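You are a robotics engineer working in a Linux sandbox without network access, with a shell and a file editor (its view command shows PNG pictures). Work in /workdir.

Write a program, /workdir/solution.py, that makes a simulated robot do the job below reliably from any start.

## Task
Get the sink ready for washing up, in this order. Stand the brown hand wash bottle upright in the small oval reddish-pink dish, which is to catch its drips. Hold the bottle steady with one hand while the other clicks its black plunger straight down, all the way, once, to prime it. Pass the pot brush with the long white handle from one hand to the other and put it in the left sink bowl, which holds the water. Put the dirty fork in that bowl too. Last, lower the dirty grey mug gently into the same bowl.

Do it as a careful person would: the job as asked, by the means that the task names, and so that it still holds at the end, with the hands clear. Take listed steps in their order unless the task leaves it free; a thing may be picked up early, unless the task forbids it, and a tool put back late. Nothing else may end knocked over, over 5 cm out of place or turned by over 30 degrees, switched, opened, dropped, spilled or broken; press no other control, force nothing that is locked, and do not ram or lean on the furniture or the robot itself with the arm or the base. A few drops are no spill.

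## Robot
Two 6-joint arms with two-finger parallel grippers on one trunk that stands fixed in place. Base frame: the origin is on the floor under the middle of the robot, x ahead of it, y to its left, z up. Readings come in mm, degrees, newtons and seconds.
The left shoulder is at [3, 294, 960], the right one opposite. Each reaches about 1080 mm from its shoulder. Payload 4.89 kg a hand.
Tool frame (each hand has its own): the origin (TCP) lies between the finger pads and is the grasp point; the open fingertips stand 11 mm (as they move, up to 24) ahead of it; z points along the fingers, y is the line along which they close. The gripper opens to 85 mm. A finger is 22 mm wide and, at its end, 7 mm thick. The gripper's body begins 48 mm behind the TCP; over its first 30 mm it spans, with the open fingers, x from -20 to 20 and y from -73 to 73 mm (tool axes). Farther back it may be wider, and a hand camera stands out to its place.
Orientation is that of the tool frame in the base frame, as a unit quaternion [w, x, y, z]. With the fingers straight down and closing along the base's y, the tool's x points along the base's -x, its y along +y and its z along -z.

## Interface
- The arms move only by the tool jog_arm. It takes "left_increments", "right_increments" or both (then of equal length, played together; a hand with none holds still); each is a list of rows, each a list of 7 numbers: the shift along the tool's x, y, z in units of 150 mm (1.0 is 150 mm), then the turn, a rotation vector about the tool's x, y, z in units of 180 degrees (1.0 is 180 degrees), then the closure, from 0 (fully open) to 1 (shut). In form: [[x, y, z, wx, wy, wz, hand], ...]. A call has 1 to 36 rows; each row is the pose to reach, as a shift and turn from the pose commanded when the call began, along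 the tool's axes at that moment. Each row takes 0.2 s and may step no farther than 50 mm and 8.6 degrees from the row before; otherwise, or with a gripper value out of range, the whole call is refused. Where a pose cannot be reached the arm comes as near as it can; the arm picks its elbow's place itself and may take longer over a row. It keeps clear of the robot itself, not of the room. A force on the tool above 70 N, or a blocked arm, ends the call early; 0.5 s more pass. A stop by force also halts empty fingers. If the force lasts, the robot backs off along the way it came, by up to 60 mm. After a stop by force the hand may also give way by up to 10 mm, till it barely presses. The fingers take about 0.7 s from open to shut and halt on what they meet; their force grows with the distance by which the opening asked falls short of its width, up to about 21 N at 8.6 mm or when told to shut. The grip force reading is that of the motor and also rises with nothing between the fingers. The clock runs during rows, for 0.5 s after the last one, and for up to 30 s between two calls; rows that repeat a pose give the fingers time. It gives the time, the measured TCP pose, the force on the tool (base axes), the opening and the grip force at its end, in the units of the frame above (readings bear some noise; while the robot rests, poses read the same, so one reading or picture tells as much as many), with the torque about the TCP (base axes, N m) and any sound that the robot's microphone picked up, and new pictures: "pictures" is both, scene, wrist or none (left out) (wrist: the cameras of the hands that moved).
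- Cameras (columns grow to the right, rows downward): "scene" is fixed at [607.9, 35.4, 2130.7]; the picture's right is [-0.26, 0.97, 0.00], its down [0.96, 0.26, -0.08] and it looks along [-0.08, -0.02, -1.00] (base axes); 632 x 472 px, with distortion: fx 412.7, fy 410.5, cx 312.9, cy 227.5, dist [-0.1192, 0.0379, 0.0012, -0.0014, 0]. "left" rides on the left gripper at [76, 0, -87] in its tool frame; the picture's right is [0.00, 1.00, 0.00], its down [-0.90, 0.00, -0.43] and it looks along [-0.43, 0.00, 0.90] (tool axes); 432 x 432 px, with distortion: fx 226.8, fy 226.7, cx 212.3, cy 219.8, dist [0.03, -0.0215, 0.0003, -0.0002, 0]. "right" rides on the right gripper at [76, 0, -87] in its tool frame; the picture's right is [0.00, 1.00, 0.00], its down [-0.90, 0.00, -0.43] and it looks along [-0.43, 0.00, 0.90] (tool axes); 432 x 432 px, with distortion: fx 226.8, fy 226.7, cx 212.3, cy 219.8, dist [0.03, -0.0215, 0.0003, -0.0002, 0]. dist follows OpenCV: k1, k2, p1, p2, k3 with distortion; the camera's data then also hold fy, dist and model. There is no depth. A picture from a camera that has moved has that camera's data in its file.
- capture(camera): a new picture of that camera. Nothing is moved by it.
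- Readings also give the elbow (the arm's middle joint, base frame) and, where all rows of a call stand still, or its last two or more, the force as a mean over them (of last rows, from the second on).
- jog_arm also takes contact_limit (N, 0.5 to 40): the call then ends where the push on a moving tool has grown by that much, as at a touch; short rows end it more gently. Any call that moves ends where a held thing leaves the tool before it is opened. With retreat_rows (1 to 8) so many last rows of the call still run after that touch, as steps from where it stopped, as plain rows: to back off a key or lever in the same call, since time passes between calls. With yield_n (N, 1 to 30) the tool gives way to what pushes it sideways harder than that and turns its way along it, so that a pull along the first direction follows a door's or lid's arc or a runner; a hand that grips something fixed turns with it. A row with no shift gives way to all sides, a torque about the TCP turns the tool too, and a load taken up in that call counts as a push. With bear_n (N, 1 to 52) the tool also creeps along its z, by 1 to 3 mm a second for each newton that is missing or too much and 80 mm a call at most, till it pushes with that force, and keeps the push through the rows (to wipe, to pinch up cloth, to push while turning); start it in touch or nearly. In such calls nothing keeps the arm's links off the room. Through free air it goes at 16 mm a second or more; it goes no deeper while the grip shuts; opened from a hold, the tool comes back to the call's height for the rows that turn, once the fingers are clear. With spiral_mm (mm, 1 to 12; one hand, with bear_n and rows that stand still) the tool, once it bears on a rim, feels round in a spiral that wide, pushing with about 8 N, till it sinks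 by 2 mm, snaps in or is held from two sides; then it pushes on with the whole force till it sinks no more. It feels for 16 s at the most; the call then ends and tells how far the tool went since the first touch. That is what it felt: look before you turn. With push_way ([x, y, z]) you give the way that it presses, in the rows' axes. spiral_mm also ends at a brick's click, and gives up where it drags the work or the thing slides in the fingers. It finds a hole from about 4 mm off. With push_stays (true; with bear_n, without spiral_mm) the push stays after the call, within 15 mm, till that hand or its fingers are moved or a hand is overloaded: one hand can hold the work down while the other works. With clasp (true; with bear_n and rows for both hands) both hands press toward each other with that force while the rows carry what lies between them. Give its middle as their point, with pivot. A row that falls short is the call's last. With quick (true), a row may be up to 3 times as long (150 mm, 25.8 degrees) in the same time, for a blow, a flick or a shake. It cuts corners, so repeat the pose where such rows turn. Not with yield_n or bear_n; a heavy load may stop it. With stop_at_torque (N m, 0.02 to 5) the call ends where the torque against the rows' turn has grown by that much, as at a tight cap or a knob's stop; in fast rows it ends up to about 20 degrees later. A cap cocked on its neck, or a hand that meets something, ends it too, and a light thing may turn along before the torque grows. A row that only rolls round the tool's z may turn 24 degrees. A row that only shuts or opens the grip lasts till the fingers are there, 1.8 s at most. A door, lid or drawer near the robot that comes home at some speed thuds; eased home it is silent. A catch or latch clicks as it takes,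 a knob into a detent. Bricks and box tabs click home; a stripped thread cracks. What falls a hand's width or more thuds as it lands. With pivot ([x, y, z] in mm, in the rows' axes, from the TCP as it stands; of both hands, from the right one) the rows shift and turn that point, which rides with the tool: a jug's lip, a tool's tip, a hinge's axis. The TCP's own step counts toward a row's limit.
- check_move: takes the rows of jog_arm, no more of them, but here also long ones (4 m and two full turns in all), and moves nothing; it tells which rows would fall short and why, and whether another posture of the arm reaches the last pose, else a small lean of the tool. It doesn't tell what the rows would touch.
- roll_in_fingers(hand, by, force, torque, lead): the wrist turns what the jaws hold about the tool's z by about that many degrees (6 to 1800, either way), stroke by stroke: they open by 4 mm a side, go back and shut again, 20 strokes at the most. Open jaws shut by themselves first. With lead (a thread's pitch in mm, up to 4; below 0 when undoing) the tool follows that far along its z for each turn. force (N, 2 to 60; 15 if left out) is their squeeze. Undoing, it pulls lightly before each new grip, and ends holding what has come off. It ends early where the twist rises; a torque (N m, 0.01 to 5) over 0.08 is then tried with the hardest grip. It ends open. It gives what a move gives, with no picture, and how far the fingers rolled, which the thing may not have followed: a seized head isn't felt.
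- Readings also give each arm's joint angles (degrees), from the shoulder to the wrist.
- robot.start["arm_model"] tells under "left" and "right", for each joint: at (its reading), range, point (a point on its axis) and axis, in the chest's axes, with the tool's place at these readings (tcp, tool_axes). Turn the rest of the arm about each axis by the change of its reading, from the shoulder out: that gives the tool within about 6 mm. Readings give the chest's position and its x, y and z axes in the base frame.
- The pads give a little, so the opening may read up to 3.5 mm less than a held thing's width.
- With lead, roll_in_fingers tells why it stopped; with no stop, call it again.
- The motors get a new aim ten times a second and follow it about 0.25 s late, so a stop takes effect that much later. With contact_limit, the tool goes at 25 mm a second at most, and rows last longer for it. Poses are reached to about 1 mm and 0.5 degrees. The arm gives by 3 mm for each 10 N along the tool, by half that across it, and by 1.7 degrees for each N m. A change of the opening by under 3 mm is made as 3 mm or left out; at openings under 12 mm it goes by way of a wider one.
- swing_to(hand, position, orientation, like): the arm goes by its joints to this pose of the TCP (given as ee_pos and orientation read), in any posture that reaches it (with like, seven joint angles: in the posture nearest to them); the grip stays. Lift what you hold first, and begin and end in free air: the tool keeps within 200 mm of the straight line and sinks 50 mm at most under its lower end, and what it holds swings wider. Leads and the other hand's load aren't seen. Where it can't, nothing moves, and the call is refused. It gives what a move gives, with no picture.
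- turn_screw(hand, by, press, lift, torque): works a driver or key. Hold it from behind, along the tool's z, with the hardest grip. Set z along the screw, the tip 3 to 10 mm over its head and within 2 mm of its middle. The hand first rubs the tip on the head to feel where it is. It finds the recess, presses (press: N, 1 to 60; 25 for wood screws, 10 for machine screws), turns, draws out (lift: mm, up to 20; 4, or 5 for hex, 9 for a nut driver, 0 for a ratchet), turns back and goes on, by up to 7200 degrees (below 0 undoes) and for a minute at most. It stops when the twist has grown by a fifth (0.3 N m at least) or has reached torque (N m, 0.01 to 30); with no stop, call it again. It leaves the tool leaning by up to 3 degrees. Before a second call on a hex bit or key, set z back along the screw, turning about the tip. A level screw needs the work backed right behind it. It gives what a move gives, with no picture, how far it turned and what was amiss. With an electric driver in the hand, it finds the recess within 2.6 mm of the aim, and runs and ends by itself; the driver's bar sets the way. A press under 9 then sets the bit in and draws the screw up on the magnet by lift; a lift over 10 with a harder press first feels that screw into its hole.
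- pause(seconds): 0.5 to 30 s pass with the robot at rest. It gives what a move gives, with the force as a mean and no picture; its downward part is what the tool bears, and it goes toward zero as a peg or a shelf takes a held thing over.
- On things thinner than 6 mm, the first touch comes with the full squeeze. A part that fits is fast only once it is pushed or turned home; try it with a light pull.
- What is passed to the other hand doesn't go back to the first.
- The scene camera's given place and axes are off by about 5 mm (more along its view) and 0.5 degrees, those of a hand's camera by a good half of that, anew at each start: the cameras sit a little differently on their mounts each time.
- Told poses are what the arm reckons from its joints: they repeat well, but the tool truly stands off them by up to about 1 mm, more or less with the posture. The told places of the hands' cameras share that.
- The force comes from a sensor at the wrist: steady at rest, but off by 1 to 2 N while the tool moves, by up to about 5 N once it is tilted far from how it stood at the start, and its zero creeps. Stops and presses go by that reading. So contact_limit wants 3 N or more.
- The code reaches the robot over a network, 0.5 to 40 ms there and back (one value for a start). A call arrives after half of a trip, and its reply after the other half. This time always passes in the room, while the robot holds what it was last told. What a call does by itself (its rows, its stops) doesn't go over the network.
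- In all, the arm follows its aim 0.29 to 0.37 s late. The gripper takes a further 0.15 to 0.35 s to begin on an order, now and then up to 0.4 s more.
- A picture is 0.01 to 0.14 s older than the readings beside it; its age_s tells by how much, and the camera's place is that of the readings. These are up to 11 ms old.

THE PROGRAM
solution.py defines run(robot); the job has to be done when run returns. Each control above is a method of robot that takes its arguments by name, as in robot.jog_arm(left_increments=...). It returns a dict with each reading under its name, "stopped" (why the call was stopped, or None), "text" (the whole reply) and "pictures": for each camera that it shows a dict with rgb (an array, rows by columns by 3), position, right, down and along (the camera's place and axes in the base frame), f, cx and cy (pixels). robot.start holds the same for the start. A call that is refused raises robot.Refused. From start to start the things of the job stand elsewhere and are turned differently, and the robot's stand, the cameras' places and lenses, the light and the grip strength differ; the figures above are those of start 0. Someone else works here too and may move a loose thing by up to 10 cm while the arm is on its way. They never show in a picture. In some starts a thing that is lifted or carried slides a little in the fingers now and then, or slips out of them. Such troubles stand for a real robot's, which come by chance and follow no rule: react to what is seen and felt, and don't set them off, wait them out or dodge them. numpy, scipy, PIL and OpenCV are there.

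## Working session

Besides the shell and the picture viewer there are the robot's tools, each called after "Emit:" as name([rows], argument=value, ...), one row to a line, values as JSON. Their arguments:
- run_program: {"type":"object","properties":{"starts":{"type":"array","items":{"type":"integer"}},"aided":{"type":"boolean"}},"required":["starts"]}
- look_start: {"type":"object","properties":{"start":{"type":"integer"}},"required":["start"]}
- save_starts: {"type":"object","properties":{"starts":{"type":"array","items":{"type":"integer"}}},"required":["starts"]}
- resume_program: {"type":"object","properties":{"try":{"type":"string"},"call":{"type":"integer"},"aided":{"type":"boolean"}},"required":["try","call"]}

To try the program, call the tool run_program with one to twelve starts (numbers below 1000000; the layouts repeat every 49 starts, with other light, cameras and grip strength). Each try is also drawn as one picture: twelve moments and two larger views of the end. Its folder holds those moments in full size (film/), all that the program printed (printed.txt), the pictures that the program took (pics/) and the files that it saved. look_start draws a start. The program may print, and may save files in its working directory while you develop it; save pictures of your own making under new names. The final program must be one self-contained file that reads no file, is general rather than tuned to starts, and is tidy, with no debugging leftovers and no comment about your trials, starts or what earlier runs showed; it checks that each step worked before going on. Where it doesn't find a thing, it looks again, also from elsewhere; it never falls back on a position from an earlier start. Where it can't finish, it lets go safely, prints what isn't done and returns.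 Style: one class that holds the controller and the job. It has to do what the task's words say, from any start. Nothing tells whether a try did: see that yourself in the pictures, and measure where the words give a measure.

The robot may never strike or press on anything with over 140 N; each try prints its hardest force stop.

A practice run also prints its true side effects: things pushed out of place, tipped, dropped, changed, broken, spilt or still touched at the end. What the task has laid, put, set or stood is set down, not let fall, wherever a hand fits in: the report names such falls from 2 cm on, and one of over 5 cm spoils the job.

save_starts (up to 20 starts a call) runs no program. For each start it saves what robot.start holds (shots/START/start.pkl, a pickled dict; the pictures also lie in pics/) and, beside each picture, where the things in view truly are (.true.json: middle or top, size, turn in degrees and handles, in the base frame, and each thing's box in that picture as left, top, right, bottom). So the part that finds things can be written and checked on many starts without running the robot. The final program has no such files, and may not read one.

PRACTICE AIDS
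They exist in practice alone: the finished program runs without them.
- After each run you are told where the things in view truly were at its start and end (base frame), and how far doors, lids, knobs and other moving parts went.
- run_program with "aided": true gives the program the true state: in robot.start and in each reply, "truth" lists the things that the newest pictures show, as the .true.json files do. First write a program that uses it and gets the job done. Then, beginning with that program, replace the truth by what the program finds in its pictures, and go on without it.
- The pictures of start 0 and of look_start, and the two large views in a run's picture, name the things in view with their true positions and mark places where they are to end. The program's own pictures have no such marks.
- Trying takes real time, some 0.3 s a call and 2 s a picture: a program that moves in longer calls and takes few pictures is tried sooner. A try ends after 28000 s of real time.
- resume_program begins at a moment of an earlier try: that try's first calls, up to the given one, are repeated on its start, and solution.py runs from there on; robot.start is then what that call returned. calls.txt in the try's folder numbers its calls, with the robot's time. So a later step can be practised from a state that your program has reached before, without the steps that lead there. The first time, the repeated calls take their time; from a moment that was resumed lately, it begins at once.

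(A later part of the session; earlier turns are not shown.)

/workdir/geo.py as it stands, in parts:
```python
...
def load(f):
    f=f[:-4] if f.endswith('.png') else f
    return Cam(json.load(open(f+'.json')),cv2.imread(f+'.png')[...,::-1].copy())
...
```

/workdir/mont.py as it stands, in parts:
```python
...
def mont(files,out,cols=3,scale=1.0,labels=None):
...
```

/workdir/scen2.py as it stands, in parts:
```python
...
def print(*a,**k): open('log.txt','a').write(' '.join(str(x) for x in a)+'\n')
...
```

Emit:
run_program(starts=[108,99,144,100,101,102,103,104,105,106,107,109])

```text
start 108: the program ran to its end; ended at 492 s after 172 calls; force stops 0; side effects: none; picture: runs/023_start108/film.png
truly, at the start (base frame, mm): hand wash bottle middle [1018.0, -398.0, 1007.0], turned 11.0 degrees; trinket dish middle [519.0, -195.0, 919.0], turned -88.0 degrees; black hand wash pump middle [1018.0, -401.0, 1122.0], slid to -0.0 (shut 0.0, open 12.0); pot brush middle [739.0, -1072.0, 770.0], turned 12.0 degrees; left sink bowl top [738.0, -595.0, 751.0], turned -90.0 degrees; dirty fork middle [478.0, -791.0, 921.0], turned -91.0 degrees; dirty mug middle [479.0, 69.0, 957.0], turned 59.0 degrees
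truly, at the end (base frame, mm): hand wash bottle middle [517.0, -197.0, 1007.0], turned 93.0 degrees; trinket dish middle [519.0, -195.0, 919.0], turned -88.0 degrees; black hand wash pump middle [520.0, -197.0, 1122.0], slid to -0.0 (shut 0.0, open 12.0); pot brush middle [728.0, -553.0, 804.0], turned 33.0 degrees; left sink bowl top [738.0, -595.0, 751.0], turned -90.0 degrees; dirty mug middle [709.0, -690.0, 798.0], turned -2.0 degrees
truly, parts that move: black hand wash pump slides from 0 (shut) to 12 (open) mm: -0 at the start, -0 to 12 on the way, -0 at the end; utensil drawer slides from 0 (shut) to 400 (open) mm: 0 at the start, 0 to 0 on the way, 0 at the end; grey hand soap pump slides from 0 (shut) to 12 (open) mm: -0 at the start, -0 to -0 on the way, -0 at the end; tap spout turns from 0 (shut) to -75 (open) degrees: 0 at the start, 0 to 0 on the way, 0 at the end; pull-down spray head slides from 0 (shut) to 60 (open) mm: -0 at the start, -0 to -0 on the way, -0 at the end; soap dispenser pump slides from 0 (shut) to 14 (open) mm: -0 at the start, -0 to -0 on the way, -0 at the end; tap lever turns from 0 (shut) to 40 (open) degrees: 0 at the start, 0 to 0 on the way, 0 at the end; tap heat collar turns from 0 (shut) to 60 (open) degrees: 0 at the start, 0 to 0 on the way, 0 at the end
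Done: stand the bottle in the dish
Done: prime the pump
Done: pass the brush into the left bowl
Done: put the fork into the left bowl
Done: lower the mug into the left bowl
Done: see that the bottle still stands in the dish

start 99: the program ran to its end; ended at 410 s after 142 calls; force stops 0; side effects: none; picture: runs/023_start99/film.png
truly, at the start (base frame, mm): hand wash bottle middle [1022.0, 382.0, 1007.0], turned 124.0 degrees; trinket dish middle [478.0, 496.0, 919.0], turned 108.0 degrees; black hand wash pump middle [1024.0, 383.0, 1122.0], slid to -0.0 (shut 0.0, open 12.0); pot brush middle [739.0, -272.0, 770.0], turned 12.0 degrees; left sink bowl top [738.0, 205.0, 751.0], turned -90.0 degrees; dirty fork middle [472.0, -209.0, 921.0], turned -91.0 degrees; dirty mug middle [526.0, 955.0, 957.0], turned 27.0 degrees
truly, at the end (base frame, mm): hand wash bottle middle [476.0, 496.0, 1007.0], turned 32.0 degrees; trinket dish middle [478.0, 496.0, 919.0], turned 108.0 degrees; black hand wash pump middle [478.0, 494.0, 1122.0], slid to -0.0 (shut 0.0, open 12.0); pot brush middle [711.0, 247.0, 804.0], turned 139.0 degrees; left sink bowl top [738.0, 205.0, 751.0], turned -90.0 degrees; dirty mug middle [688.0, 123.0, 798.0], turned -4.0 degrees; big plastic cup middle [476.0, -628.0, 1052.0], turned -45.0 degrees; big plastic cup middle [476.0, -628.0, 1032.0], turned -113.0 degrees; vinegar jug cap middle [626.0, -619.0, 1219.0], turned -89.0 degrees; big plastic cup middle [476.0, -628.0, 1012.0], turned -90.0 degrees; cleaning vinegar jug middle [622.0, -641.0, 1067.0], turned -89.0 degrees
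truly, parts that move: black hand wash pump slides from 0 (shut) to 12 (open) mm: -0 at the start, -0 to 12 on the way, -0 at the end; grey hand soap pump slides from 0 (shut) to 12 (open) mm: -0 at the start, -0 to -0 on the way, -0 at the end; pull-down spray head slides from 0 (shut) to 60 (open) mm: -0 at the start, -0 to -0 on the way, -0 at the end; utensil drawer slides from 0 (shut) to 400 (open) mm: 0 at the start, 0 to 0 on the way, 0 at the end; soap dispenser pump slides from 0 (shut) to 14 (open) mm: -0 at the start, -0 to -0 on the way, -0 at the end; tap lever turns from 0 (shut) to 40 (open) degrees: 0 at the start, 0 to 0 on the way, 0 at the end; tap heat collar turns from 0 (shut) to 60 (open) degrees: 0 at the start, 0 to 0 on the way, 0 at the end; tap spout turns from 0 (shut) to -75 (open) degrees: 0 at the start, 0 to 0 on the way, 0 at the end
Done: stand the bottle in the dish
Done: prime the pump
Done: pass the brush into the left bowl
Done: put the fork into the left bowl
Done: lower the mug into the left bowl
Done: see that the bottle still stands in the dish

start 144: the program ran to its end; ended at 427 s after 151 calls; force stops 0; side effects: none; picture: runs/023_start144/film.png
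truly, at the start (base frame, mm): hand wash bottle middle [906.0, -154.0, 1007.0], turned -94.0 degrees; trinket dish middle [363.0, 164.0, 919.0], turned 8.0 degrees; black hand wash pump middle [903.0, -154.0, 1122.0], slid to -0.0 (shut 0.0, open 12.0); pot brush middle [639.0, -622.0, 770.0], turned 12.0 degrees; left sink bowl top [638.0, -145.0, 751.0], turned -90.0 degrees; dirty fork middle [326.0, -464.0, 921.0], turned -94.0 degrees; dirty mug middle [362.0, 526.0, 957.0], turned 141.0 degrees
truly, at the end (base frame, mm): hand wash bottle middle [365.0, 162.0, 1007.0], turned -4.0 degrees; trinket dish middle [363.0, 164.0, 919.0], turned 8.0 degrees; black hand wash pump middle [365.0, 159.0, 1122.0], slid to -0.0 (shut 0.0, open 12.0); pot brush middle [632.0, -41.0, 804.0], turned -3.0 degrees; left sink bowl top [638.0, -145.0, 751.0], turned -90.0 degrees; dirty mug middle [563.0, -217.0, 798.0], turned 123.0 degrees; vinegar jug cap middle [526.0, -969.0, 1219.0], turned -89.0 degrees; pull-down spray head middle [680.0, -503.0, 1108.0], slid to -0.0 (shut 0.0, open 60.0); big plastic cup middle [376.0, -978.0, 1052.0], turned -45.0 degrees; big plastic cup middle [376.0, -978.0, 1032.0], turned -113.0 degrees; big plastic cup middle [376.0, -978.0, 1012.0], turned -90.0 degrees
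truly, parts that move: black hand wash pump slides from 0 (shut) to 12 (open) mm: -0 at the start, -0 to 12 on the way, -0 at the end; pull-down spray head slides from 0 (shut) to 60 (open) mm: -0 at the start, -0 to -0 on the way, -0 at the end; utensil drawer slides from 0 (shut) to 400 (open) mm: 0 at the start, 0 to 0 on the way, 0 at the end; grey hand soap pump slides from 0 (shut) to 12 (open) mm: -0 at the start, -0 to -0 on the way, -0 at the end; tap spout turns from 0 (shut) to -75 (open) degrees: 0 at the start, 0 to 0 on the way, 0 at the end; tap lever turns from 0 (shut) to 40 (open) degrees: 0 at the start, 0 to 0 on the way, 0 at the end; tap heat collar turns from 0 (shut) to 60 (open) degrees: 0 at the start, 0 to 0 on the way, 0 at the end; soap dispenser pump slides from 0 (shut) to 14 (open) mm: -0 at the start, -0 to -0 on the way, -0 at the end
Done: stand the bottle in the dish
Done: prime the pump
Done: pass the brush into the left bowl
Done: put the fork into the left bowl
Done: lower the mug into the left bowl
Done: see that the bottle still stands in the dish

start 100: the program ran to its end; ended at 408 s after 151 calls; force stops 0; side effects: none; picture: runs/023_start100/film.png
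truly, at the start (base frame, mm): hand wash bottle middle [831.0, 50.0, 1007.0], turned 129.0 degrees; trinket dish middle [293.0, 152.0, 919.0], turned 88.0 degrees; black hand wash pump middle [833.0, 51.0, 1122.0], slid to -0.0 (shut 0.0, open 12.0); pot brush middle [589.0, -622.0, 770.0], turned 12.0 degrees; left sink bowl top [588.0, -145.0, 751.0], turned -90.0 degrees; dirty fork middle [286.0, -364.0, 921.0], turned -76.0 degrees; dirty mug middle [329.0, 512.0, 957.0], turned 80.0 degrees
truly, at the end (base frame, mm): hand wash bottle middle [288.0, 149.0, 1007.0], turned 115.0 degrees; trinket dish middle [293.0, 152.0, 919.0], turned 89.0 degrees; black hand wash pump middle [290.0, 150.0, 1122.0], slid to -0.0 (shut 0.0, open 12.0); pot brush middle [601.0, -74.0, 804.0], turned 34.0 degrees; left sink bowl top [588.0, -145.0, 751.0], turned -90.0 degrees; dirty mug middle [538.0, -216.0, 798.0], turned -2.0 degrees; pull-down spray head middle [630.0, -503.0, 1108.0], slid to -0.0 (shut 0.0, open 60.0); tap spout middle [746.0, -398.0, 1314.0], turned to 0.0 degrees (shut 0.0, open -75.0)
truly, parts that move: black hand wash pump slides from 0 (shut) to 12 (open) mm: -0 at the start, -0 to 12 on the way, -0 at the end; pull-down spray head slides from 0 (shut) to 60 (open) mm: -0 at the start, -0 to -0 on the way, -0 at the end; tap spout turns from 0 (shut) to -75 (open) degrees: 0 at the start, 0 to 0 on the way, 0 at the end; utensil drawer slides from 0 (shut) to 400 (open) mm: 0 at the start, 0 to 0 on the way, 0 at the end; grey hand soap pump slides from 0 (shut) to 12 (open) mm: -0 at the start, -0 to -0 on the way, -0 at the end; tap heat collar turns from 0 (shut) to 60 (open) degrees: 0 at the start, 0 to 0 on the way, 0 at the end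; tap lever turns from 0 (shut) to 40 (open) degrees: 0 at the start, 0 to 0 on the way, 0 at the end; soap dispenser pump slides from 0 (shut) to 14 (open) mm: -0 at the start, -0 to -0 on the way, -0 at the end
Done: stand the bottle in the dish
Done: prime the pump
Done: pass the brush into the left bowl
Done: put the fork into the left bowl
Done: lower the mug into the left bowl
Done: see that the bottle still stands in the dish

start 101: the program ran to its end; ended at 440 s after 159 calls; force stops 0; side effects: none; picture: runs/023_start101/film.png
truly, at the start (base frame, mm): hand wash bottle middle [893.0, 37.0, 1007.0], turned -49.0 degrees; trinket dish middle [401.0, 319.0, 919.0], turned 18.0 degrees; black hand wash pump middle [891.0, 35.0, 1122.0], slid to -0.0 (shut 0.0, open 12.0); pot brush middle [639.0, -622.0, 770.0], turned 12.0 degrees; left sink bowl top [638.0, -145.0, 751.0], turned -90.0 degrees; dirty fork middle [350.0, -400.0, 921.0], turned -90.0 degrees; dirty mug middle [431.0, 572.0, 957.0], turned 92.0 degrees
truly, at the end (base frame, mm): hand wash bottle middle [402.0, 311.0, 1007.0], turned 9.0 degrees; trinket dish middle [401.0, 319.0, 919.0], turned 18.0 degrees; black hand wash pump middle [403.0, 309.0, 1122.0], slid to -0.0 (shut 0.0, open 12.0); pot brush middle [653.0, -99.0, 804.0], turned 50.0 degrees; dirty mug middle [538.0, -222.0, 798.0], turned -32.0 degrees; vinegar jug cap middle [526.0, -969.0, 1219.0], turned -89.0 degrees; pull-down spray head middle [680.0, -503.0, 1108.0], slid to -0.0 (shut 0.0, open 60.0); big plastic cup middle [376.0, -978.0, 1052.0], turned -45.0 degrees; big plastic cup middle [376.0, -978.0, 1032.0], turned -113.0 degrees; big plastic cup middle [376.0, -978.0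, 1012.0], turned -90.0 degrees
truly, parts that move: black hand wash pump slides from 0 (shut) to 12 (open) mm: -0 at the start, -0 to 12 on the way, -0 at the end; pull-down spray head slides from 0 (shut) to 60 (open) mm: -0 at the start, -0 to -0 on the way, -0 at the end; utensil drawer slides from 0 (shut) to 400 (open) mm: 0 at the start, 0 to 0 on the way, 0 at the end; grey hand soap pump slides from 0 (shut) to 12 (open) mm: -0 at the start, -0 to -0 on the way, -0 at the end; tap spout turns from 0 (shut) to -75 (open) degrees: 0 at the start, 0 to 0 on the way, 0 at the end; soap dispenser pump slides from 0 (shut) to 14 (open) mm: -0 at the start, -0 to -0 on the way, -0 at the end; tap heat collar turns from 0 (shut) to 60 (open) degrees: 0 at the start, 0 to 0 on the way, 0 at the end; tap lever turns from 0 (shut) to 40 (open) degrees: 0 at the start, 0 to 0 on the way, 0 at the end
Done: stand the bottle in the dish
Done: prime the pump
Done: pass the brush into the left bowl
Done: put the fork into the left bowl
Done: lower the mug into the left bowl
Done: see that the bottle still stands in the dish

start 102: the program ran to its end; ended at 394 s after 140 calls; force stops 0; side effects: none; picture: runs/023_start102/film.png
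truly, at the start (base frame, mm): hand wash bottle middle [865.0, 98.0, 1007.0], turned -71.0 degrees; trinket dish middle [375.0, 423.0, 919.0], turned -124.0 degrees; black hand wash pump middle [863.0, 97.0, 1122.0], slid to -0.0 (shut 0.0, open 12.0); pot brush middle [639.0, -572.0, 770.0], turned 12.0 degrees; left sink bowl top [638.0, -95.0, 751.0], turned -90.0 degrees; dirty fork middle [354.0, -380.0, 921.0], turned -87.0 degrees; dirty mug middle [362.0, 588.0, 957.0], turned 172.0 degrees
truly, at the end (base frame, mm): hand wash bottle middle [373.0, 426.0, 1007.0], turned -56.0 degrees; trinket dish middle [375.0, 423.0, 919.0], turned -124.0 degrees; black hand wash pump middle [371.0, 425.0, 1122.0], slid to -0.0 (shut 0.0, open 12.0); pot brush middle [655.0, -21.0, 804.0], turned 33.0 degrees; left sink bowl top [638.0, -95.0, 751.0], turned -90.0 degrees; dirty mug middle [566.0, -169.0, 798.0], turned 123.0 degrees; vinegar jug cap middle [526.0, -919.0, 1219.0], turned -89.0 degrees; big plastic cup middle [376.0, -928.0, 1052.0], turned -45.0 degrees; big plastic cup middle [376.0, -928.0, 1032.0], turned -113.0 degrees; big plastic cup middle [376.0, -928.0, 1012.0], turned -90.0 degrees; cleaning vinegar jug middle [522.0, -941.0, 1067.0], turned -89.0 degrees; pull-down spray head middle [680.0, -453.0, 1108.0], slid to -0.0 (shut 0.0, open 60.0)
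truly, parts that move: black hand wash pump slides from 0 (shut) to 12 (open) mm: -0 at the start, -0 to 12 on the way, -0 at the end; pull-down spray head slides from 0 (shut) to 60 (open) mm: -0 at the start, -0 to -0 on the way, -0 at the end; utensil drawer slides from 0 (shut) to 400 (open) mm: 0 at the start, 0 to 0 on the way, 0 at the end; grey hand soap pump slides from 0 (shut) to 12 (open) mm: -0 at the start, -0 to -0 on the way, -0 at the end; tap spout turns from 0 (shut) to -75 (open) degrees: 0 at the start, 0 to 0 on the way, 0 at the end; soap dispenser pump slides from 0 (shut) to 14 (open) mm: -0 at the start, -0 to -0 on the way, -0 at the end; tap lever turns from 0 (shut) to 40 (open) degrees: 0 at the start, 0 to 0 on the way, 0 at the end; tap heat collar turns from 0 (shut) to 60 (open) degrees: 0 at the start, 0 to 0 on the way, 0 at the end
Done: stand the bottle in the dish
Done: prime the pump
Done: pass the brush into the left bowl
Done: put the fork into the left bowl
Done: lower the mug into the left bowl
Done: see that the bottle still stands in the dish

start 103: the program ran to its end; ended at 391 s after 140 calls; force stops 0; side effects: none; picture: runs/023_start103/film.png
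truly, at the start (base frame, mm): hand wash bottle middle [831.0, 141.0, 1007.0], turned 86.0 degrees; trinket dish middle [346.0, 378.0, 919.0], turned -31.0 degrees; black hand wash pump middle [834.0, 141.0, 1122.0], slid to -0.0 (shut 0.0, open 12.0); pot brush middle [589.0, -522.0, 770.0], turned 12.0 degrees; left sink bowl top [588.0, -45.0, 751.0], turned -90.0 degrees; dirty fork middle [317.0, -509.0, 921.0], turned 94.0 degrees; dirty mug middle [363.0, 523.0, 957.0], turned 88.0 degrees; cutlery holder middle [664.0, 255.0, 995.0], turned -90.0 degrees; baking pan middle [772.0, 345.0, 1120.0], turned -90.0 degrees; tap spout middle [746.0, -298.0, 1314.0], turned to 0.0 degrees (shut 0.0, open -75.0); dish rack middle [655.0, 376.0, 1012.0], turned -90.0 degrees
truly, at the end (base frame, mm): hand wash bottle middle [351.0, 382.0, 1007.0], turned 127.0 degrees; trinket dish middle [346.0, 378.0, 919.0], turned -31.0 degrees; black hand wash pump middle [353.0, 384.0, 1122.0], slid to -0.0 (shut 0.0, open 12.0); pot brush middle [603.0, 26.0, 804.0], turned 33.0 degrees; left sink bowl top [588.0, -45.0, 751.0], turned -90.0 degrees; dirty mug middle [535.0, -133.0, 798.0], turned -13.0 degrees; pull-down spray head middle [630.0, -403.0, 1108.0], slid to -0.0 (shut 0.0, open 60.0); vinegar jug cap middle [476.0, -869.0, 1219.0], turned -89.0 degrees
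truly, parts that move: black hand wash pump slides from 0 (shut) to 12 (open) mm: -0 at the start, -0 to 12 on the way, -0 at the end; tap spout turns from 0 (shut) to -75 (open) degrees: 0 at the start, 0 to 0 on the way, 0 at the end; pull-down spray head slides from 0 (shut) to 60 (open) mm: -0 at the start, -0 to -0 on the way, -0 at the end; grey hand soap pump slides from 0 (shut) to 12 (open) mm: -0 at the start, -0 to -0 on the way, -0 at the end; utensil drawer slides from 0 (shut) to 400 (open) mm: 0 at the start, 0 to 0 on the way, 0 at the end; soap dispenser pump slides from 0 (shut) to 14 (open) mm: -0 at the start, -0 to -0 on the way, -0 at the end; tap heat collar turns from 0 (shut) to 60 (open) degrees: 0 at the start, 0 to 0 on the way, 0 at the end
Done: stand the bottle in the dish
Done: prime the pump
Done: pass the brush into the left bowl
Done: put the fork into the left bowl
Done: lower the mug into the left bowl
Done: see that the bottle still stands in the dish

start 104: the program ran to its end; ended at 405 s after 152 calls; force stops 0; side effects: none; picture: runs/023_start104/film.png
truly, at the start (base frame, mm): hand wash bottle middle [819.0, 98.0, 1007.0], turned -61.0 degrees; trinket dish middle [303.0, 279.0, 919.0], turned 80.0 degrees; black hand wash pump middle [817.0, 97.0, 1122.0], slid to -0.0 (shut 0.0, open 12.0); pot brush middle [589.0, -572.0, 770.0], turned 12.0 degrees; left sink bowl top [588.0, -95.0, 751.0], turned -90.0 degrees; dirty fork middle [277.0, -141.0, 921.0], turned 93.0 degrees; dirty mug middle [327.0, 567.0, 957.0], turned -135.0 degrees; cutlery holder middle [664.0, 205.0, 995.0], turned -90.0 degrees; baking pan middle [772.0, 295.0, 1120.0], turned -90.0 degrees; dish rack middle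 [655.0, 326.0, 1012.0], turned -90.0 degrees
truly, at the end (base frame, mm): hand wash bottle middle [304.0, 276.0, 1007.0], turned -67.0 degrees; trinket dish middle [303.0, 279.0, 919.0], turned 80.0 degrees; black hand wash pump middle [301.0, 275.0, 1122.0], slid to -0.0 (shut 0.0, open 12.0); pot brush middle [605.0, -44.0, 804.0], turned 34.0 degrees; left sink bowl top [588.0, -95.0, 751.0], turned -90.0 degrees; dirty mug middle [539.0, -179.0, 798.0], turned 18.0 degrees; pull-down spray head middle [630.0, -453.0, 1108.0], slid to -0.0 (shut 0.0, open 60.0); tap spout middle [746.0, -348.0, 1314.0], turned to 0.0 degrees (shut 0.0, open -75.0)
truly, parts that move: black hand wash pump slides from 0 (shut) to 12 (open) mm: -0 at the start, -0 to 12 on the way, -0 at the end; pull-down spray head slides from 0 (shut) to 60 (open) mm: -0 at the start, -0 to -0 on the way, -0 at the end; tap spout turns from 0 (shut) to -75 (open) degrees: 0 at the start, 0 to 0 on the way, 0 at the end; grey hand soap pump slides from 0 (shut) to 12 (open) mm: -0 at the start, -0 to -0 on the way, -0 at the end; utensil drawer slides from 0 (shut) to 400 (open) mm: 0 at the start, 0 to 0 on the way, 0 at the end; tap lever turns from 0 (shut) to 40 (open) degrees: 0 at the start, 0 to 0 on the way, 0 at the end; tap heat collar turns from 0 (shut) to 60 (open) degrees: 0 at the start, 0 to 0 on the way, 0 at the end; soap dispenser pump slides from 0 (shut) to 14 (open) mm: -0 at the start, -0 to -0 on the way, -0 at the end
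Done: stand the bottle in the dish
Done: prime the pump
Done: pass the brush into the left bowl
Done: put the fork into the left bowl
Done: lower the mug into the left bowl
Done: see that the bottle still stands in the dish

start 105: the program ran to its end; ended at 463 s after 150 calls; force stops 0; side effects: none; picture: runs/023_start105/film.png
truly, at the start (base frame, mm): hand wash bottle middle [952.0, 136.0, 1007.0], turned -134.0 degrees; trinket dish middle [425.0, 258.0, 919.0], turned -114.0 degrees; black hand wash pump middle [950.0, 138.0, 1122.0], slid to -0.0 (shut 0.0, open 12.0); pot brush middle [689.0, -522.0, 770.0], turned 12.0 degrees; left sink bowl top [688.0, -45.0, 751.0], turned -90.0 degrees; dirty fork middle [401.0, -167.0, 921.0], turned -84.0 degrees; dirty mug middle [558.0, 676.0, 957.0], turned 63.0 degrees
truly, at the end (base frame, mm): hand wash bottle middle [426.0, 265.0, 1007.0], turned -105.0 degrees; trinket dish middle [425.0, 258.0, 919.0], turned -114.0 degrees; black hand wash pump middle [423.0, 265.0, 1122.0], slid to -0.0 (shut 0.0, open 12.0); pot brush middle [678.0, 3.0, 804.0], turned 35.0 degrees; left sink bowl top [688.0, -45.0, 751.0], turned -90.0 degrees; dirty mug middle [586.0, -124.0, 798.0], turned -25.0 degrees; vinegar jug cap middle [576.0, -869.0, 1219.0], turned -89.0 degrees; big plastic cup middle [426.0, -878.0, 1052.0], turned -45.0 degrees; big plastic cup middle [426.0, -878.0, 1032.0], turned -113.0 degrees; big plastic cup middle [426.0, -878.0, 1012.0], turned -90.0 degrees; cleaning vinegar jug middle [572.0, -891.0, 1067.0], turned -89.0 degrees
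truly, parts that move: black hand wash pump slides from 0 (shut) to 12 (open) mm: -0 at the start, -0 to 12 on the way, -0 at the end; utensil drawer slides from 0 (shut) to 400 (open) mm: 0 at the start, 0 to 0 on the way, 0 at the end; grey hand soap pump slides from 0 (shut) to 12 (open) mm: -0 at the start, -0 to -0 on the way, -0 at the end; pull-down spray head slides from 0 (shut) to 60 (open) mm: -0 at the start, -0 to -0 on the way, -0 at the end; tap spout turns from 0 (shut) to -75 (open) degrees: 0 at the start, 0 to 0 on the way, 0 at the end; soap dispenser pump slides from 0 (shut) to 14 (open) mm: -0 at the start, -0 to -0 on the way, -0 at the end; tap lever turns from 0 (shut) to 40 (open) degrees: 0 at the start, 0 to 0 on the way, 0 at the end; tap heat collar turns from 0 (shut) to 60 (open) degrees: 0 at the start, 0 to 0 on the way, 0 at the end
Done: stand the bottle in the dish
Done: prime the pump
Done: pass the brush into the left bowl
Done: put the fork into the left bowl
Done: lower the mug into the left bowl
Done: see that the bottle still stands in the dish

start 106: the program ran to its end; ended at 382 s after 139 calls; force stops 0; side effects: none; picture: runs/023_start106/film.png
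truly, at the start (base frame, mm): hand wash bottle middle [972.0, -65.0, 1007.0], turned 126.0 degrees; trinket dish middle [432.0, 108.0, 919.0], turned -49.0 degrees; black hand wash pump middle [974.0, -64.0, 1122.0], slid to -0.0 (shut 0.0, open 12.0); pot brush middle [689.0, -722.0, 770.0], turned 12.0 degrees; left sink bowl top [688.0, -245.0, 751.0], turned -90.0 degrees; dirty fork middle [416.0, -582.0, 921.0], turned -102.0 degrees; dirty mug middle [485.0, 499.0, 957.0], turned 168.0 degrees
truly, at the end (base frame, mm): hand wash bottle middle [432.0, 113.0, 1007.0], turned 126.0 degrees; trinket dish middle [432.0, 108.0, 919.0], turned -49.0 degrees; black hand wash pump middle [434.0, 115.0, 1122.0], slid to -0.0 (shut 0.0, open 12.0); pot brush middle [681.0, -192.0, 804.0], turned 34.0 degrees; left sink bowl top [688.0, -245.0, 751.0], turned -90.0 degrees; dirty mug middle [595.0, -313.0, 798.0], turned -52.0 degrees; pull-down spray head middle [730.0, -603.0, 1108.0], slid to -0.0 (shut 0.0, open 60.0)
truly, parts that move: black hand wash pump slides from 0 (shut) to 12 (open) mm: -0 at the start, -0 to 12 on the way, -0 at the end; pull-down spray head slides from 0 (shut) to 60 (open) mm: -0 at the start, -0 to -0 on the way, -0 at the end; utensil drawer slides from 0 (shut) to 400 (open) mm: 0 at the start, 0 to 0 on the way, 0 at the end; grey hand soap pump slides from 0 (shut) to 12 (open) mm: -0 at the start, -0 to -0 on the way, -0 at the end; tap spout turns from 0 (shut) to -75 (open) degrees: 0 at the start, 0 to 0 on the way, 0 at the end; tap heat collar turns from 0 (shut) to 60 (open) degrees: 0 at the start, 0 to 0 on the way, 0 at the end; tap lever turns from 0 (shut) to 40 (open) degrees: 0 at the start, 0 to 0 on the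 way, 0 at the end; soap dispenser pump slides from 0 (shut) to 14 (open) mm: -0 at the start, -0 to -0 on the way, -0 at the end
Done: stand the bottle in the dish
Done: prime the pump
Done: pass the brush into the left bowl
Done: put the fork into the left bowl
Done: lower the mug into the left bowl
Done: see that the bottle still stands in the dish

start 107: the program ran to its end; ended at 381 s after 140 calls; force stops 0; side effects: none; picture: runs/023_start107/film.png
truly, at the start (base frame, mm): hand wash bottle middle [871.0, 37.0, 1007.0], turned 44.0 degrees; trinket dish middle [328.0, 208.0, 919.0], turned -2.0 degrees; black hand wash pump middle [873.0, 35.0, 1122.0], slid to -0.0 (shut 0.0, open 12.0); pot brush middle [589.0, -622.0, 770.0], turned 12.0 degrees; left sink bowl top [588.0, -145.0, 751.0], turned -90.0 degrees; dirty fork middle [288.0, -483.0, 921.0], turned 74.0 degrees; dirty mug middle [317.0, 502.0, 957.0], turned 30.0 degrees; cutlery holder middle [664.0, 155.0, 995.0], turned -90.0 degrees
truly, at the end (base frame, mm): hand wash bottle middle [325.0, 212.0, 1007.0], turned 40.0 degrees; trinket dish middle [328.0, 208.0, 919.0], turned -2.0 degrees; black hand wash pump middle [327.0, 210.0, 1122.0], slid to -0.0 (shut 0.0, open 12.0); pot brush middle [600.0, -103.0, 804.0], turned 49.0 degrees; left sink bowl top [588.0, -145.0, 751.0], turned -90.0 degrees; dirty mug middle [575.0, -245.0, 798.0], turned -147.0 degrees; pull-down spray head middle [630.0, -503.0, 1108.0], slid to -0.0 (shut 0.0, open 60.0); tap spout middle [746.0, -398.0, 1314.0], turned to 0.0 degrees (shut 0.0, open -75.0)
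truly, parts that move: black hand wash pump slides from 0 (shut) to 12 (open) mm: -0 at the start, -0 to 12 on the way, -0 at the end; pull-down spray head slides from 0 (shut) to 60 (open) mm: -0 at the start, -0 to -0 on the way, -0 at the end; tap spout turns from 0 (shut) to -75 (open) degrees: 0 at the start, 0 to 0 on the way, 0 at the end; utensil drawer slides from 0 (shut) to 400 (open) mm: 0 at the start, 0 to 0 on the way, 0 at the end; grey hand soap pump slides from 0 (shut) to 12 (open) mm: -0 at the start, -0 to -0 on the way, -0 at the end; soap dispenser pump slides from 0 (shut) to 14 (open) mm: -0 at the start, -0 to -0 on the way, -0 at the end; tap lever turns from 0 (shut) to 40 (open) degrees: 0 at the start, 0 to 0 on the way, 0 at the end; tap heat collar turns from 0 (shut) to 60 (open) degrees: 0 at the start, 0 to 0 on the way, 0 at the end
Done: stand the bottle in the dish
Done: prime the pump
Done: pass the brush into the left bowl
Done: put the fork into the left bowl
Done: lower the mug into the left bowl
Done: see that the bottle still stands in the dish

start 109: the program ran to its end; ended at 383 s after 138 calls; force stops 0; side effects: none; picture: runs/023_start109/film.png
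truly, at the start (base frame, mm): hand wash bottle middle [856.0, 150.0, 1007.0], turned -102.0 degrees; trinket dish middle [303.0, 324.0, 919.0], turned -94.0 degrees; black hand wash pump middle [854.0, 151.0, 1122.0], slid to -0.0 (shut 0.0, open 12.0); pot brush middle [589.0, -522.0, 770.0], turned 12.0 degrees; left sink bowl top [588.0, -45.0, 751.0], turned -90.0 degrees; dirty fork middle [277.0, -429.0, 921.0], turned 98.0 degrees; dirty mug middle [466.0, 662.0, 957.0], turned 60.0 degrees; tap spout middle [746.0, -298.0, 1314.0], turned to 0.0 degrees (shut 0.0, open -75.0); pull-down spray head middle [630.0, -403.0, 1108.0], slid to -0.0 (shut 0.0, open 60.0); cutlery holder middle [664.0, 255.0, 995.0], turned -90.0 degrees; baking pan middle [772.0, 345.0, 1120.0], turned -90.0 degrees
truly, at the end (base frame, mm): hand wash bottle middle [309.0, 318.0, 1007.0], turned -40.0 degrees; trinket dish middle [305.0, 324.0, 919.0], turned -93.0 degrees; black hand wash pump middle [307.0, 316.0, 1122.0], slid to -0.0 (shut 0.0, open 12.0); pot brush middle [602.0, 28.0, 804.0], turned 34.0 degrees; dirty mug middle [516.0, -113.0, 798.0], turned 118.0 degrees; pull-down spray head middle [630.0, -403.0, 1108.0], slid to -0.0 (shut 0.0, open 60.0); vinegar jug cap middle [476.0, -869.0, 1219.0], turned -89.0 degrees
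truly, parts that move: black hand wash pump slides from 0 (shut) to 12 (open) mm: -0 at the start, -0 to 12 on the way, -0 at the end; tap spout turns from 0 (shut) to -75 (open) degrees: 0 at the start, 0 to 0 on the way, 0 at the end; pull-down spray head slides from 0 (shut) to 60 (open) mm: -0 at the start, -0 to -0 on the way, -0 at the end; grey hand soap pump slides from 0 (shut) to 12 (open) mm: -0 at the start, -0 to -0 on the way, -0 at the end; utensil drawer slides from 0 (shut) to 400 (open) mm: 0 at the start, 0 to 0 on the way, 0 at the end; soap dispenser pump slides from 0 (shut) to 14 (open) mm: -0 at the start, -0 to -0 on the way, -0 at the end; tap lever turns from 0 (shut) to 40 (open) degrees: 0 at the start, 0 to 0 on the way, 0 at the end; tap heat collar turns from 0 (shut) to 60 (open) degrees: 0 at the start, 0 to 0 on the way, 0 at the end
Done: stand the bottle in the dish
Done: prime the pump
Done: pass the brush into the left bowl
Done: put the fork into the left bowl
Done: lower the mug into the left bowl
Done: see that the bottle still stands in the dish
```

```bash
cd /workdir && cp solution.py solution_023.py && ls runs/023_start108 runs/023_start108/film; ls runs/023_start108/pics | tail -8; cat mont.py
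```

```text
runs/023_start108:
calls.txt
film
film.png
pics
printed.txt
solution.py

runs/023_start108/film:
00_0s.png
01_23s.png
02_47s.png
03_77s.png
04_105s.png
05_129s.png
06_174s.png
07_208s.png
08_267s.png
09_344s.png
10_404s.png
11_492s.png
204_right.json
204_right.png
205_right.json
205_right.png
208_right.json
208_right.png
209_right.json
209_right.png
import sys,cv2,numpy as np
def mont(files,out,cols=3,scale=1.0,labels=None):
    ims=[cv2.imread(f) if isinstance(f,str) else f for f in files]
    ims=[cv2.resize(i,None,fx=scale,fy=scale,interpolation=cv2.INTER_AREA if scale<1 else cv2.INTER_CUBIC) for i in ims]
    h=max(i.shape[0] for i in ims); w=max(i.shape[1] for i in ims)
    rows=(len(ims)+cols-1)//cols
    M=np.zeros((rows*h,cols*w,3),np.uint8)
    for k,i in enumerate(ims):
        y,x=k//cols*h,k%cols*w
        M[y:y+i.shape[0],x:x+i.shape[1]]=i
        l=labels[k] if labels else (files[k][-28:] if isinstance(files[k],str) else str(k))
        cv2.putText(M,str(l),(x+4,y+14),0,0.45,(0,255,255),1)
    cv2.imwrite(out,M)
if __name__=='__main__':
    mont(sys.argv[4:],sys.argv[1],int(sys.argv[2]),float(sys.argv[3]))
```

View /workdir/runs/023_start108/film.png

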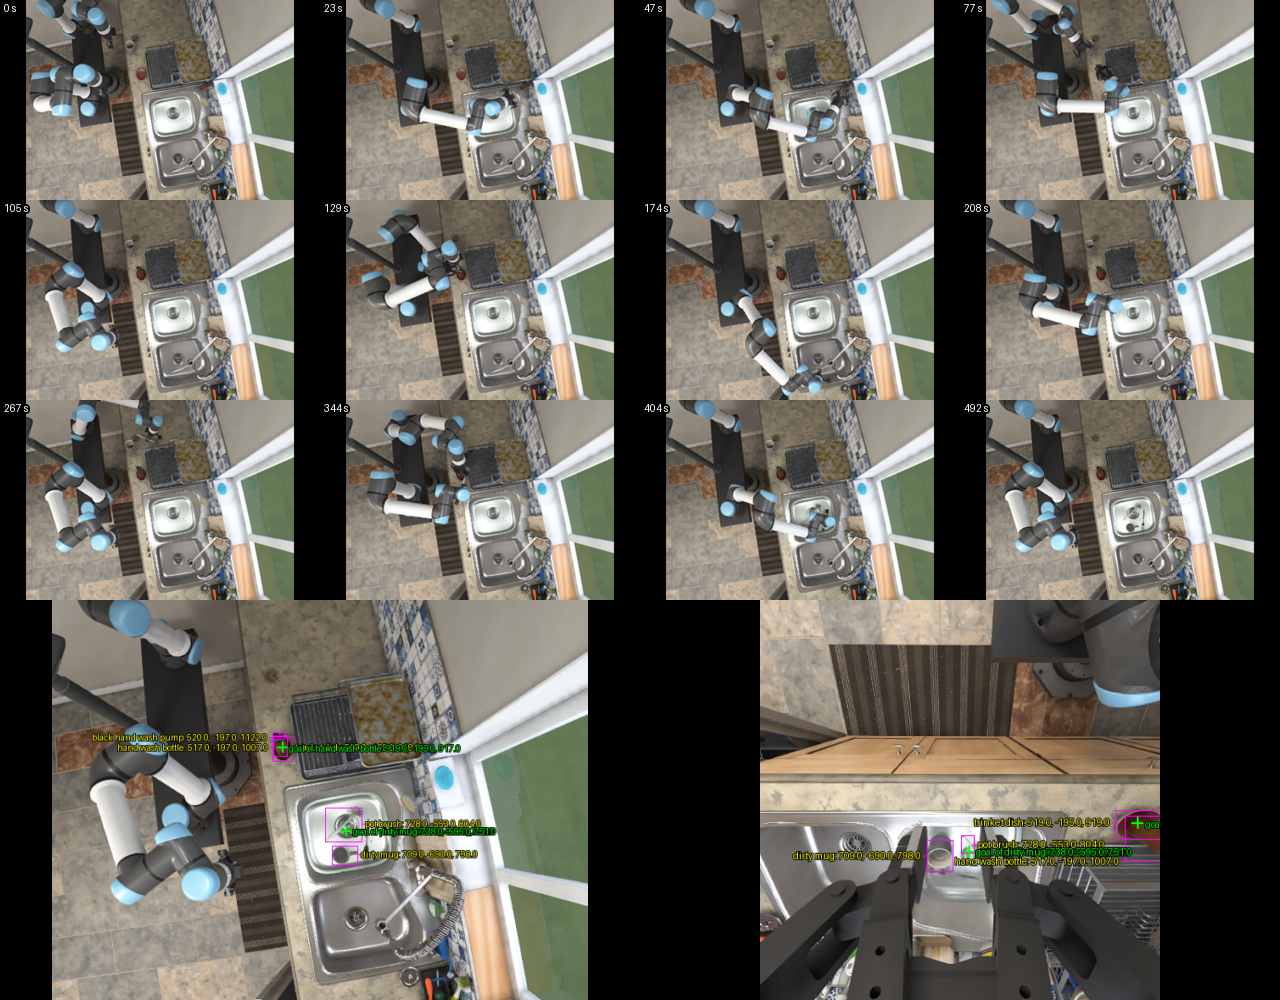

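```bash
cd /workdir && cat > endv.py <<'EOF'
# last close view of the left bowl in each try: python3 endv.py run
import sys,glob,json,cv2,numpy as np,re
from mont import mont
ims=[];L=[]
for d in sorted(glob.glob(f'runs/{sys.argv[1]}_start*'),key=lambda s:int(s.split('start')[1])):
    fs=sorted(glob.glob(d+'/pics/*.png'),key=lambda s:int(re.findall(r'(\d+)_\w+\.png',s)[0]))
    pick=None
    for f in fs[::-1]:
        j=json.load(open(f[:-4]+'.json'))
        a=j.get('along') or j.get('camera',{}).get('along')
        if a[2]<-0.8: pick=f;break
    im=cv2.imread(pick); im=im[20:340,50:370]; ims.append(cv2.resize(im,(440,440),interpolation=cv2.INTER_CUBIC)); L.append(d.split('start')[1]+' '+pick.split('/')[-1])
mont(ims,'v/end.png',4,1,L)
EOF
cat runs/023_start108/pics/204_right.json | head -c 600; for s in 99 100 144; do ls runs/023_start$s/pics | grep png | tr '\n' ' '; echo; done; python3 endv.py 023
```

```text
{"position": [737.5, -602.8, 1100.3], "right": [0.6424, -0.7663, -0.004], "down": [-0.7491, -0.6291, 0.2079], "along": [-0.1617, -0.1305, -0.9782], "f": 226.8, "cx": 212.3, "cy": 219.8, "fy": 226.7, "dist": [0.03, -0.0215, 0.0003, -0.0002, 0], "model": "radial", "age_s": 0.04}000_left.png 000_right.png 000_scene.png 001_left.png 002_right.png 003_scene.png 007_left.png 010_left.png 012_left.png 016_right.png 020_left.png 023_left.png 026_left.png 029_left.png 031_left.png 045_right.png 047_right.png 051_right.png 057_left.png 058_left.png 059_left.png 060_left.png 066_right.png 068_right.png 071_right.png 085_right.png 089_right.png 091_right.png 094_right.png 117_left.png 120_right.png 125_left.png 127_left.png 130_left.png 141_left.png 142_left.png 145_left.png 148_left.png 150_left.png 152_left.png 166_left.png 167_left.png 168_left.png 170_left.png 171_left.png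 
000_left.png 000_right.png 000_scene.png 001_left.png 002_right.png 003_scene.png 007_left.png 009_left.png 012_left.png 016_right.png 020_left.png 023_left.png 029_right.png 031_right.png 034_right.png 042_left.png 045_left.png 048_left.png 055_left.png 056_left.png 057_left.png 058_left.png 063_right.png 065_right.png 068_right.png 083_right.png 089_right.png 091_right.png 093_right.png 117_left.png 120_right.png 124_right.png 126_right.png 128_right.png 134_right.png 138_right.png 140_right.png 142_right.png 153_right.png 154_right.png 158_left.png 161_left.png 163_left.png 165_left.png 179_left.png 180_left.png 181_left.png 183_left.png 184_left.png 
000_left.png 000_right.png 000_scene.png 001_left.png 002_right.png 003_scene.png 007_left.png 010_left.png 012_left.png 016_right.png 020_left.png 025_right.png 028_right.png 031_right.png 033_right.png 041_left.png 044_left.png 047_left.png 054_left.png 055_left.png 056_left.png 057_left.png 062_right.png 064_right.png 067_right.png 083_right.png 087_right.png 089_right.png 092_right.png 114_left.png 117_right.png 121_right.png 123_right.png 125_right.png 132_right.png 136_right.png 138_right.png 140_right.png 152_right.png 153_right.png 156_left.png 160_left.png 162_left.png 164_left.png 176_left.png 177_left.png 178_left.png 182_left.png 183_left.png 
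```

View /workdir/v/end.png

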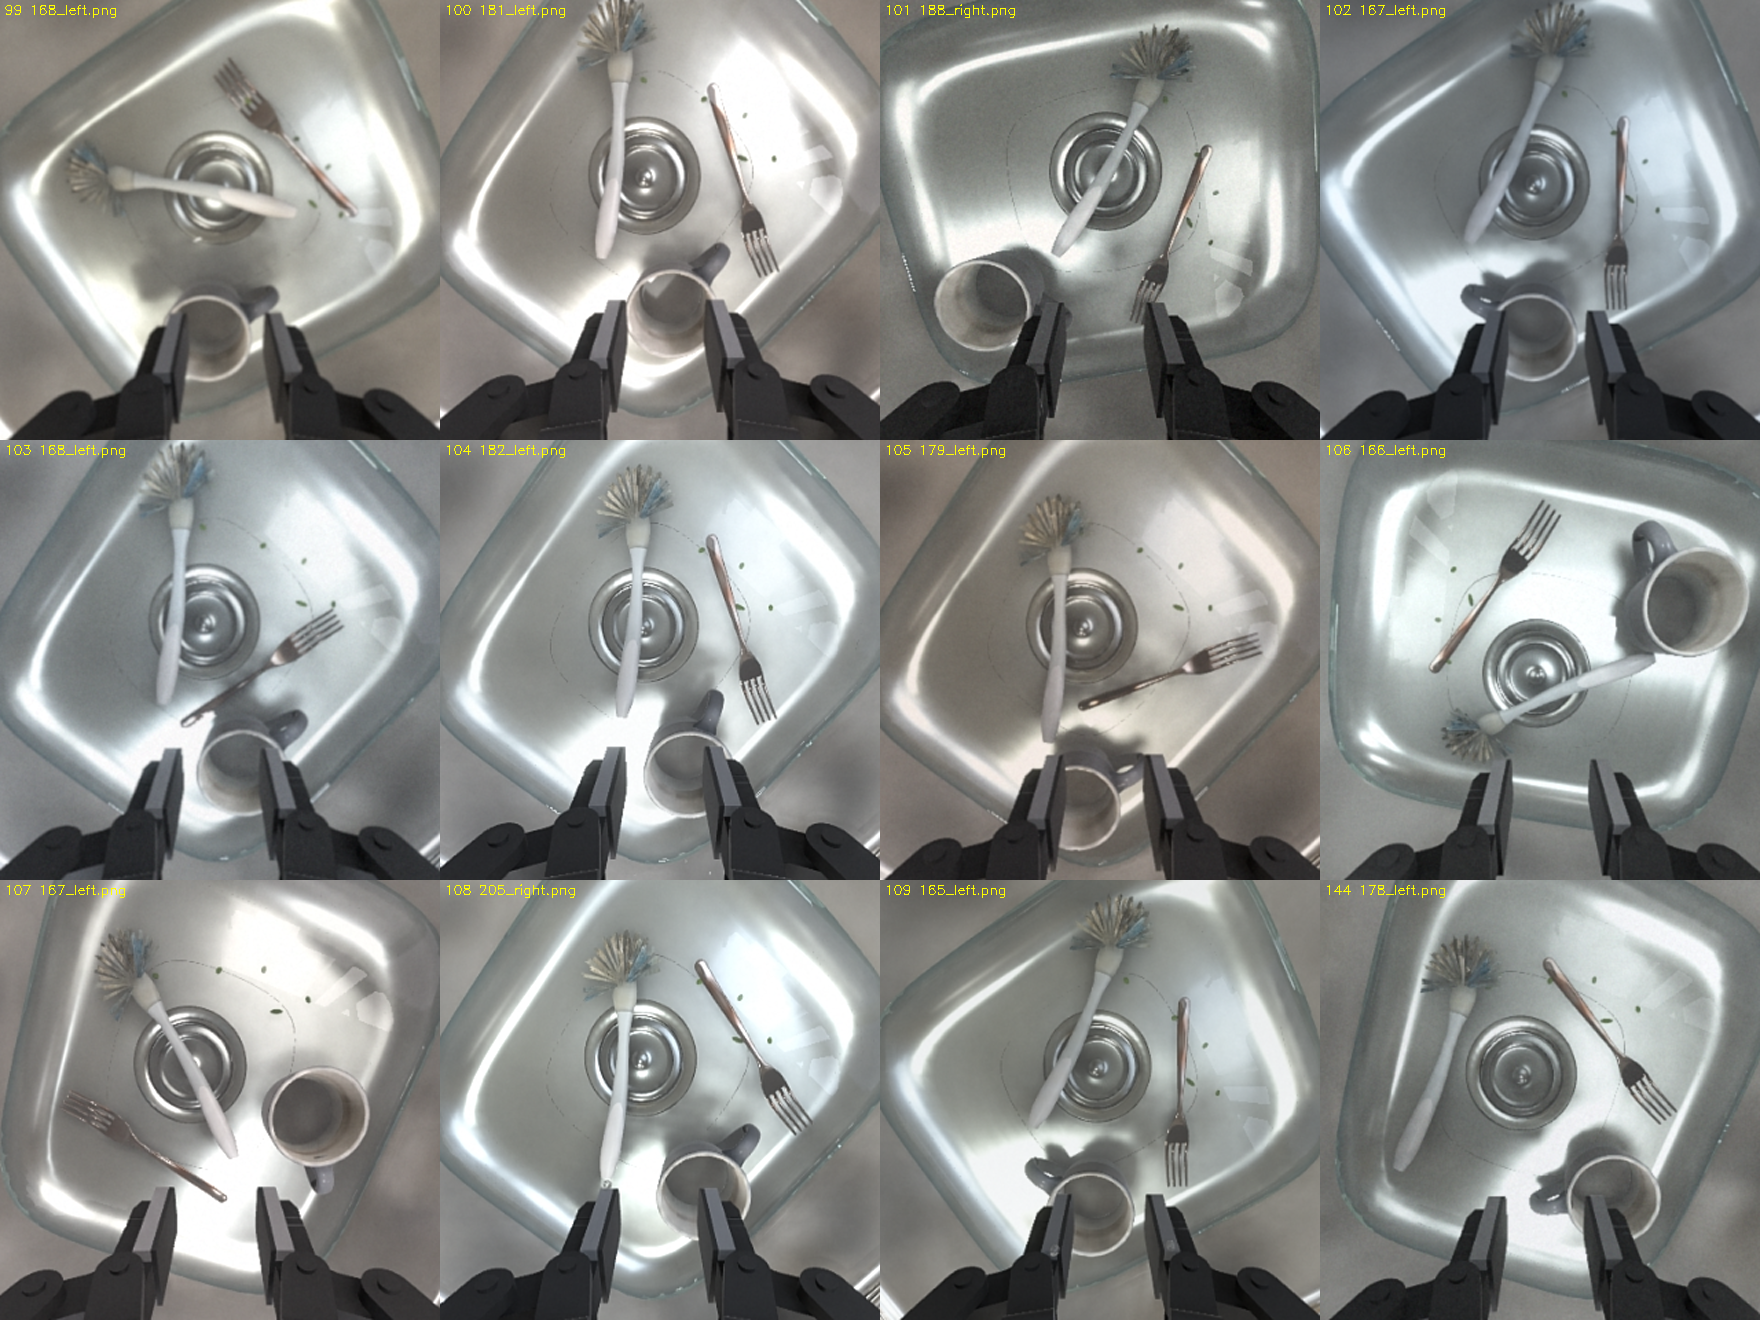

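```bash
cd /workdir && sed -n 100,128p runs/023_start100/calls.txt | cut -c1-200
```

```text
100 287.2 s capture
101 290.1 s jog_arm
102 291.5 s jog_arm
103 293.2 s jog_arm
104 297.3 s jog_arm
105 297.4 s capture
106 304.2 s jog_arm
107 308.4 s jog_arm
108 308.5 s capture
109 312.9 s jog_arm
110 312.9 s capture
111 317.0 s jog_arm
112 317.0 s capture
113 320.1 s jog_arm
114 321.5 s jog_arm
115 323.3 s jog_arm
116 328.6 s jog_arm
117 330.1 s jog_arm
118 333.5 s jog_arm
119 335.0 s jog_arm
120 337.4 s jog_arm
121 341.1 s jog_arm
122 341.1 s capture
123 342.1 s capture
124 347.4 s jog_arm
125 349.3 s jog_arm
126 349.3 s capture
127 353.6 s jog_arm
128 355.6 s jog_arm
```

```bash
cd /workdir && cat > seq.py <<'EOF'
# compact call pattern per try: runs of j (jog) and c (capture)
import sys,glob,itertools
for d in sorted(glob.glob(f'runs/{sys.argv[1]}_start*'),key=lambda s:int(s.split('start')[1])):
    k=[l.split()[3][0] for l in open(d+'/calls.txt') if len(l.split())>3 and l.split()[0].isdigit()]
    print(d.split('start')[1],''.join(('c'*n if a=='c' else str(n) if n<10 else f'({n})') for a,n in ((a,len(list(g))) for a,g in itertools.groupby(k))))
EOF
python3 seq.py 023; for s in 101 104 105; do ls runs/023_start$s/pics | grep png | sed 's/.png//' | tr '\n' ' '; echo; done
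```

```text
99 ccc2c1c1c2c2c1c2c1c1c9c1c2c4cccc3c1c1c(10)c2c1c1c(18)c2c3c1c1c9cc1c2c1c1c(11)ccc1cc1
100 ccc2c1c1c2c2c1c3c1c1c5c1c2c4cccc2c1c1c(10)c3c1c1c(18)c2c2c1c1c4c2c1c1c9cc2c2c1c1c(11)ccc1cc1
101 ccc2c1c1c2c2c1c4c1c1c5c1c2c4cccc2c1c1c(10)c2c1c1c(18)c2c2c1c1c9cc2c2c1c1c(13)c2c1c1c9ccc2cc1
102 ccc2c1c1c2c2c1c3c1c1c5c1c2c5cccc3c1c1c(11)c2c1c1c(18)c2c2c1c1c9cc2c2c1c1c(10)ccc1cc1
103 ccc2c1c1c2c2c1c1c3c1c1c5c1c2c4cccc2c1c1c(11)c2c1c1c(18)c2c2c1c1c9cc2c2c1c1c(10)ccc1cc1
104 ccc2c1c1c2c2c1c3c1c1c5c1c3c4cccc2c1c1c(11)c2c1c1c(18)c2c2c1c1c5c2c1c1c9cc2c2c1c1c(10)ccc1cc1
105 ccc2c1c1c2c2c1c4c1c1c5c1c3c4cccc2c1c1c(10)c2c1c1c3c2c1c1c(18)c2c2c1c1c9cc2c2c1c1c(10)ccc1cc1
106 ccc2c1c2c1c2c2c2c1c1c5c1c2c4cccc2c1c1c(11)c2c1c1c(18)c2c2c1c1c9cc2c2c1c1c(11)ccc1cc1
107 ccc2c1c1c2c2c1c3c1c1c6c1c2c4cccc2c1c1c(10)c2c1c1c(19)c2c2c1c1c9cc2c2c1c1c(10)ccc2cc1
108 ccc2c2c1c1c1c1c2c1c1c5c1c2c4cccc3c1c1c(11)c1c2c1c1c(11)c2c1c1c5c2c1c1c(18)c1c2c1c1c9cc2c3c1c1c(10)ccc2cc1
109 ccc2c1c1c2c2c1c3c1c1c5c1c2c4cccc2c1c1c(11)c2c1c1c(18)c2c3c1c1c9cc1c2c1c1c(10)ccc1cc1
144 ccc2c1c1c2c2c2c2c1c1c5c1c2c4cccc2c1c1c(11)c2c1c1c(17)c2c2c1c1c5c2c1c1c9cc2c2c1c1c(10)ccc2cc1
000_left 000_right 000_scene 001_left 002_right 003_scene 007_left 010_left 012_left 016_right 020_left 023_left 030_right 033_right 035_right 043_left 046_left 049_left 056_left 057_left 058_left 059_left 064_right 066_right 069_right 084_right 088_right 090_right 093_right 116_left 119_right 123_right 125_right 127_right 139_right 140_right 143_left 147_left 149_left 151_left 167_right 171_right 173_right 175_right 186_right 187_right 188_right 191_left 192_left 
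000_left 000_right 000_scene 001_left 002_right 003_scene 007_left 010_left 012_left 016_right 020_left 023_left 029_right 031_right 034_right 042_left 045_left 049_left 057_left 058_left 059_left 060_left 065_right 067_right 070_right 085_right 089_right 092_right 094_right 118_left 121_right 125_right 127_right 129_right 136_right 140_right 142_right 144_right 156_right 157_right 160_left 164_left 166_left 168_left 180_left 181_left 182_left 185_left 186_left 
000_left 000_right 000_scene 001_left 002_right 003_scene 007_left 010_left 012_left 016_right 020_left 023_left 030_right 033_right 035_right 043_left 046_left 051_left 057_left 058_left 059_left 060_left 065_right 067_right 070_right 085_right 089_right 091_right 094_right 099_right 103_right 105_right 107_right 130_left 134_right 137_right 140_right 142_right 153_right 154_right 158_left 161_left 163_left 165_left 177_left 178_left 179_left 182_left 183_left 
```

```bash
cd /workdir && python3 - <<'EOF'
from mont import mont
P=[(100,'120_right 128_right 134_right 142_right'),(104,'121_right 129_right 136_right 144_right'),(144,'117_right 125_right 132_right 140_right'),(101,'143_left 151_left 167_right 175_right'),(105,'085_right 094_right 099_right 107_right')]
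fs=[f'runs/023_start{s}/pics/{p}.png' for s,ps in P for p in ps.split()]
mont(fs,'v/a.png',4,0.8,[f.split('start')[1].replace('/pics/',' ') for f in fs])
EOF
```

```text
(no output)
```

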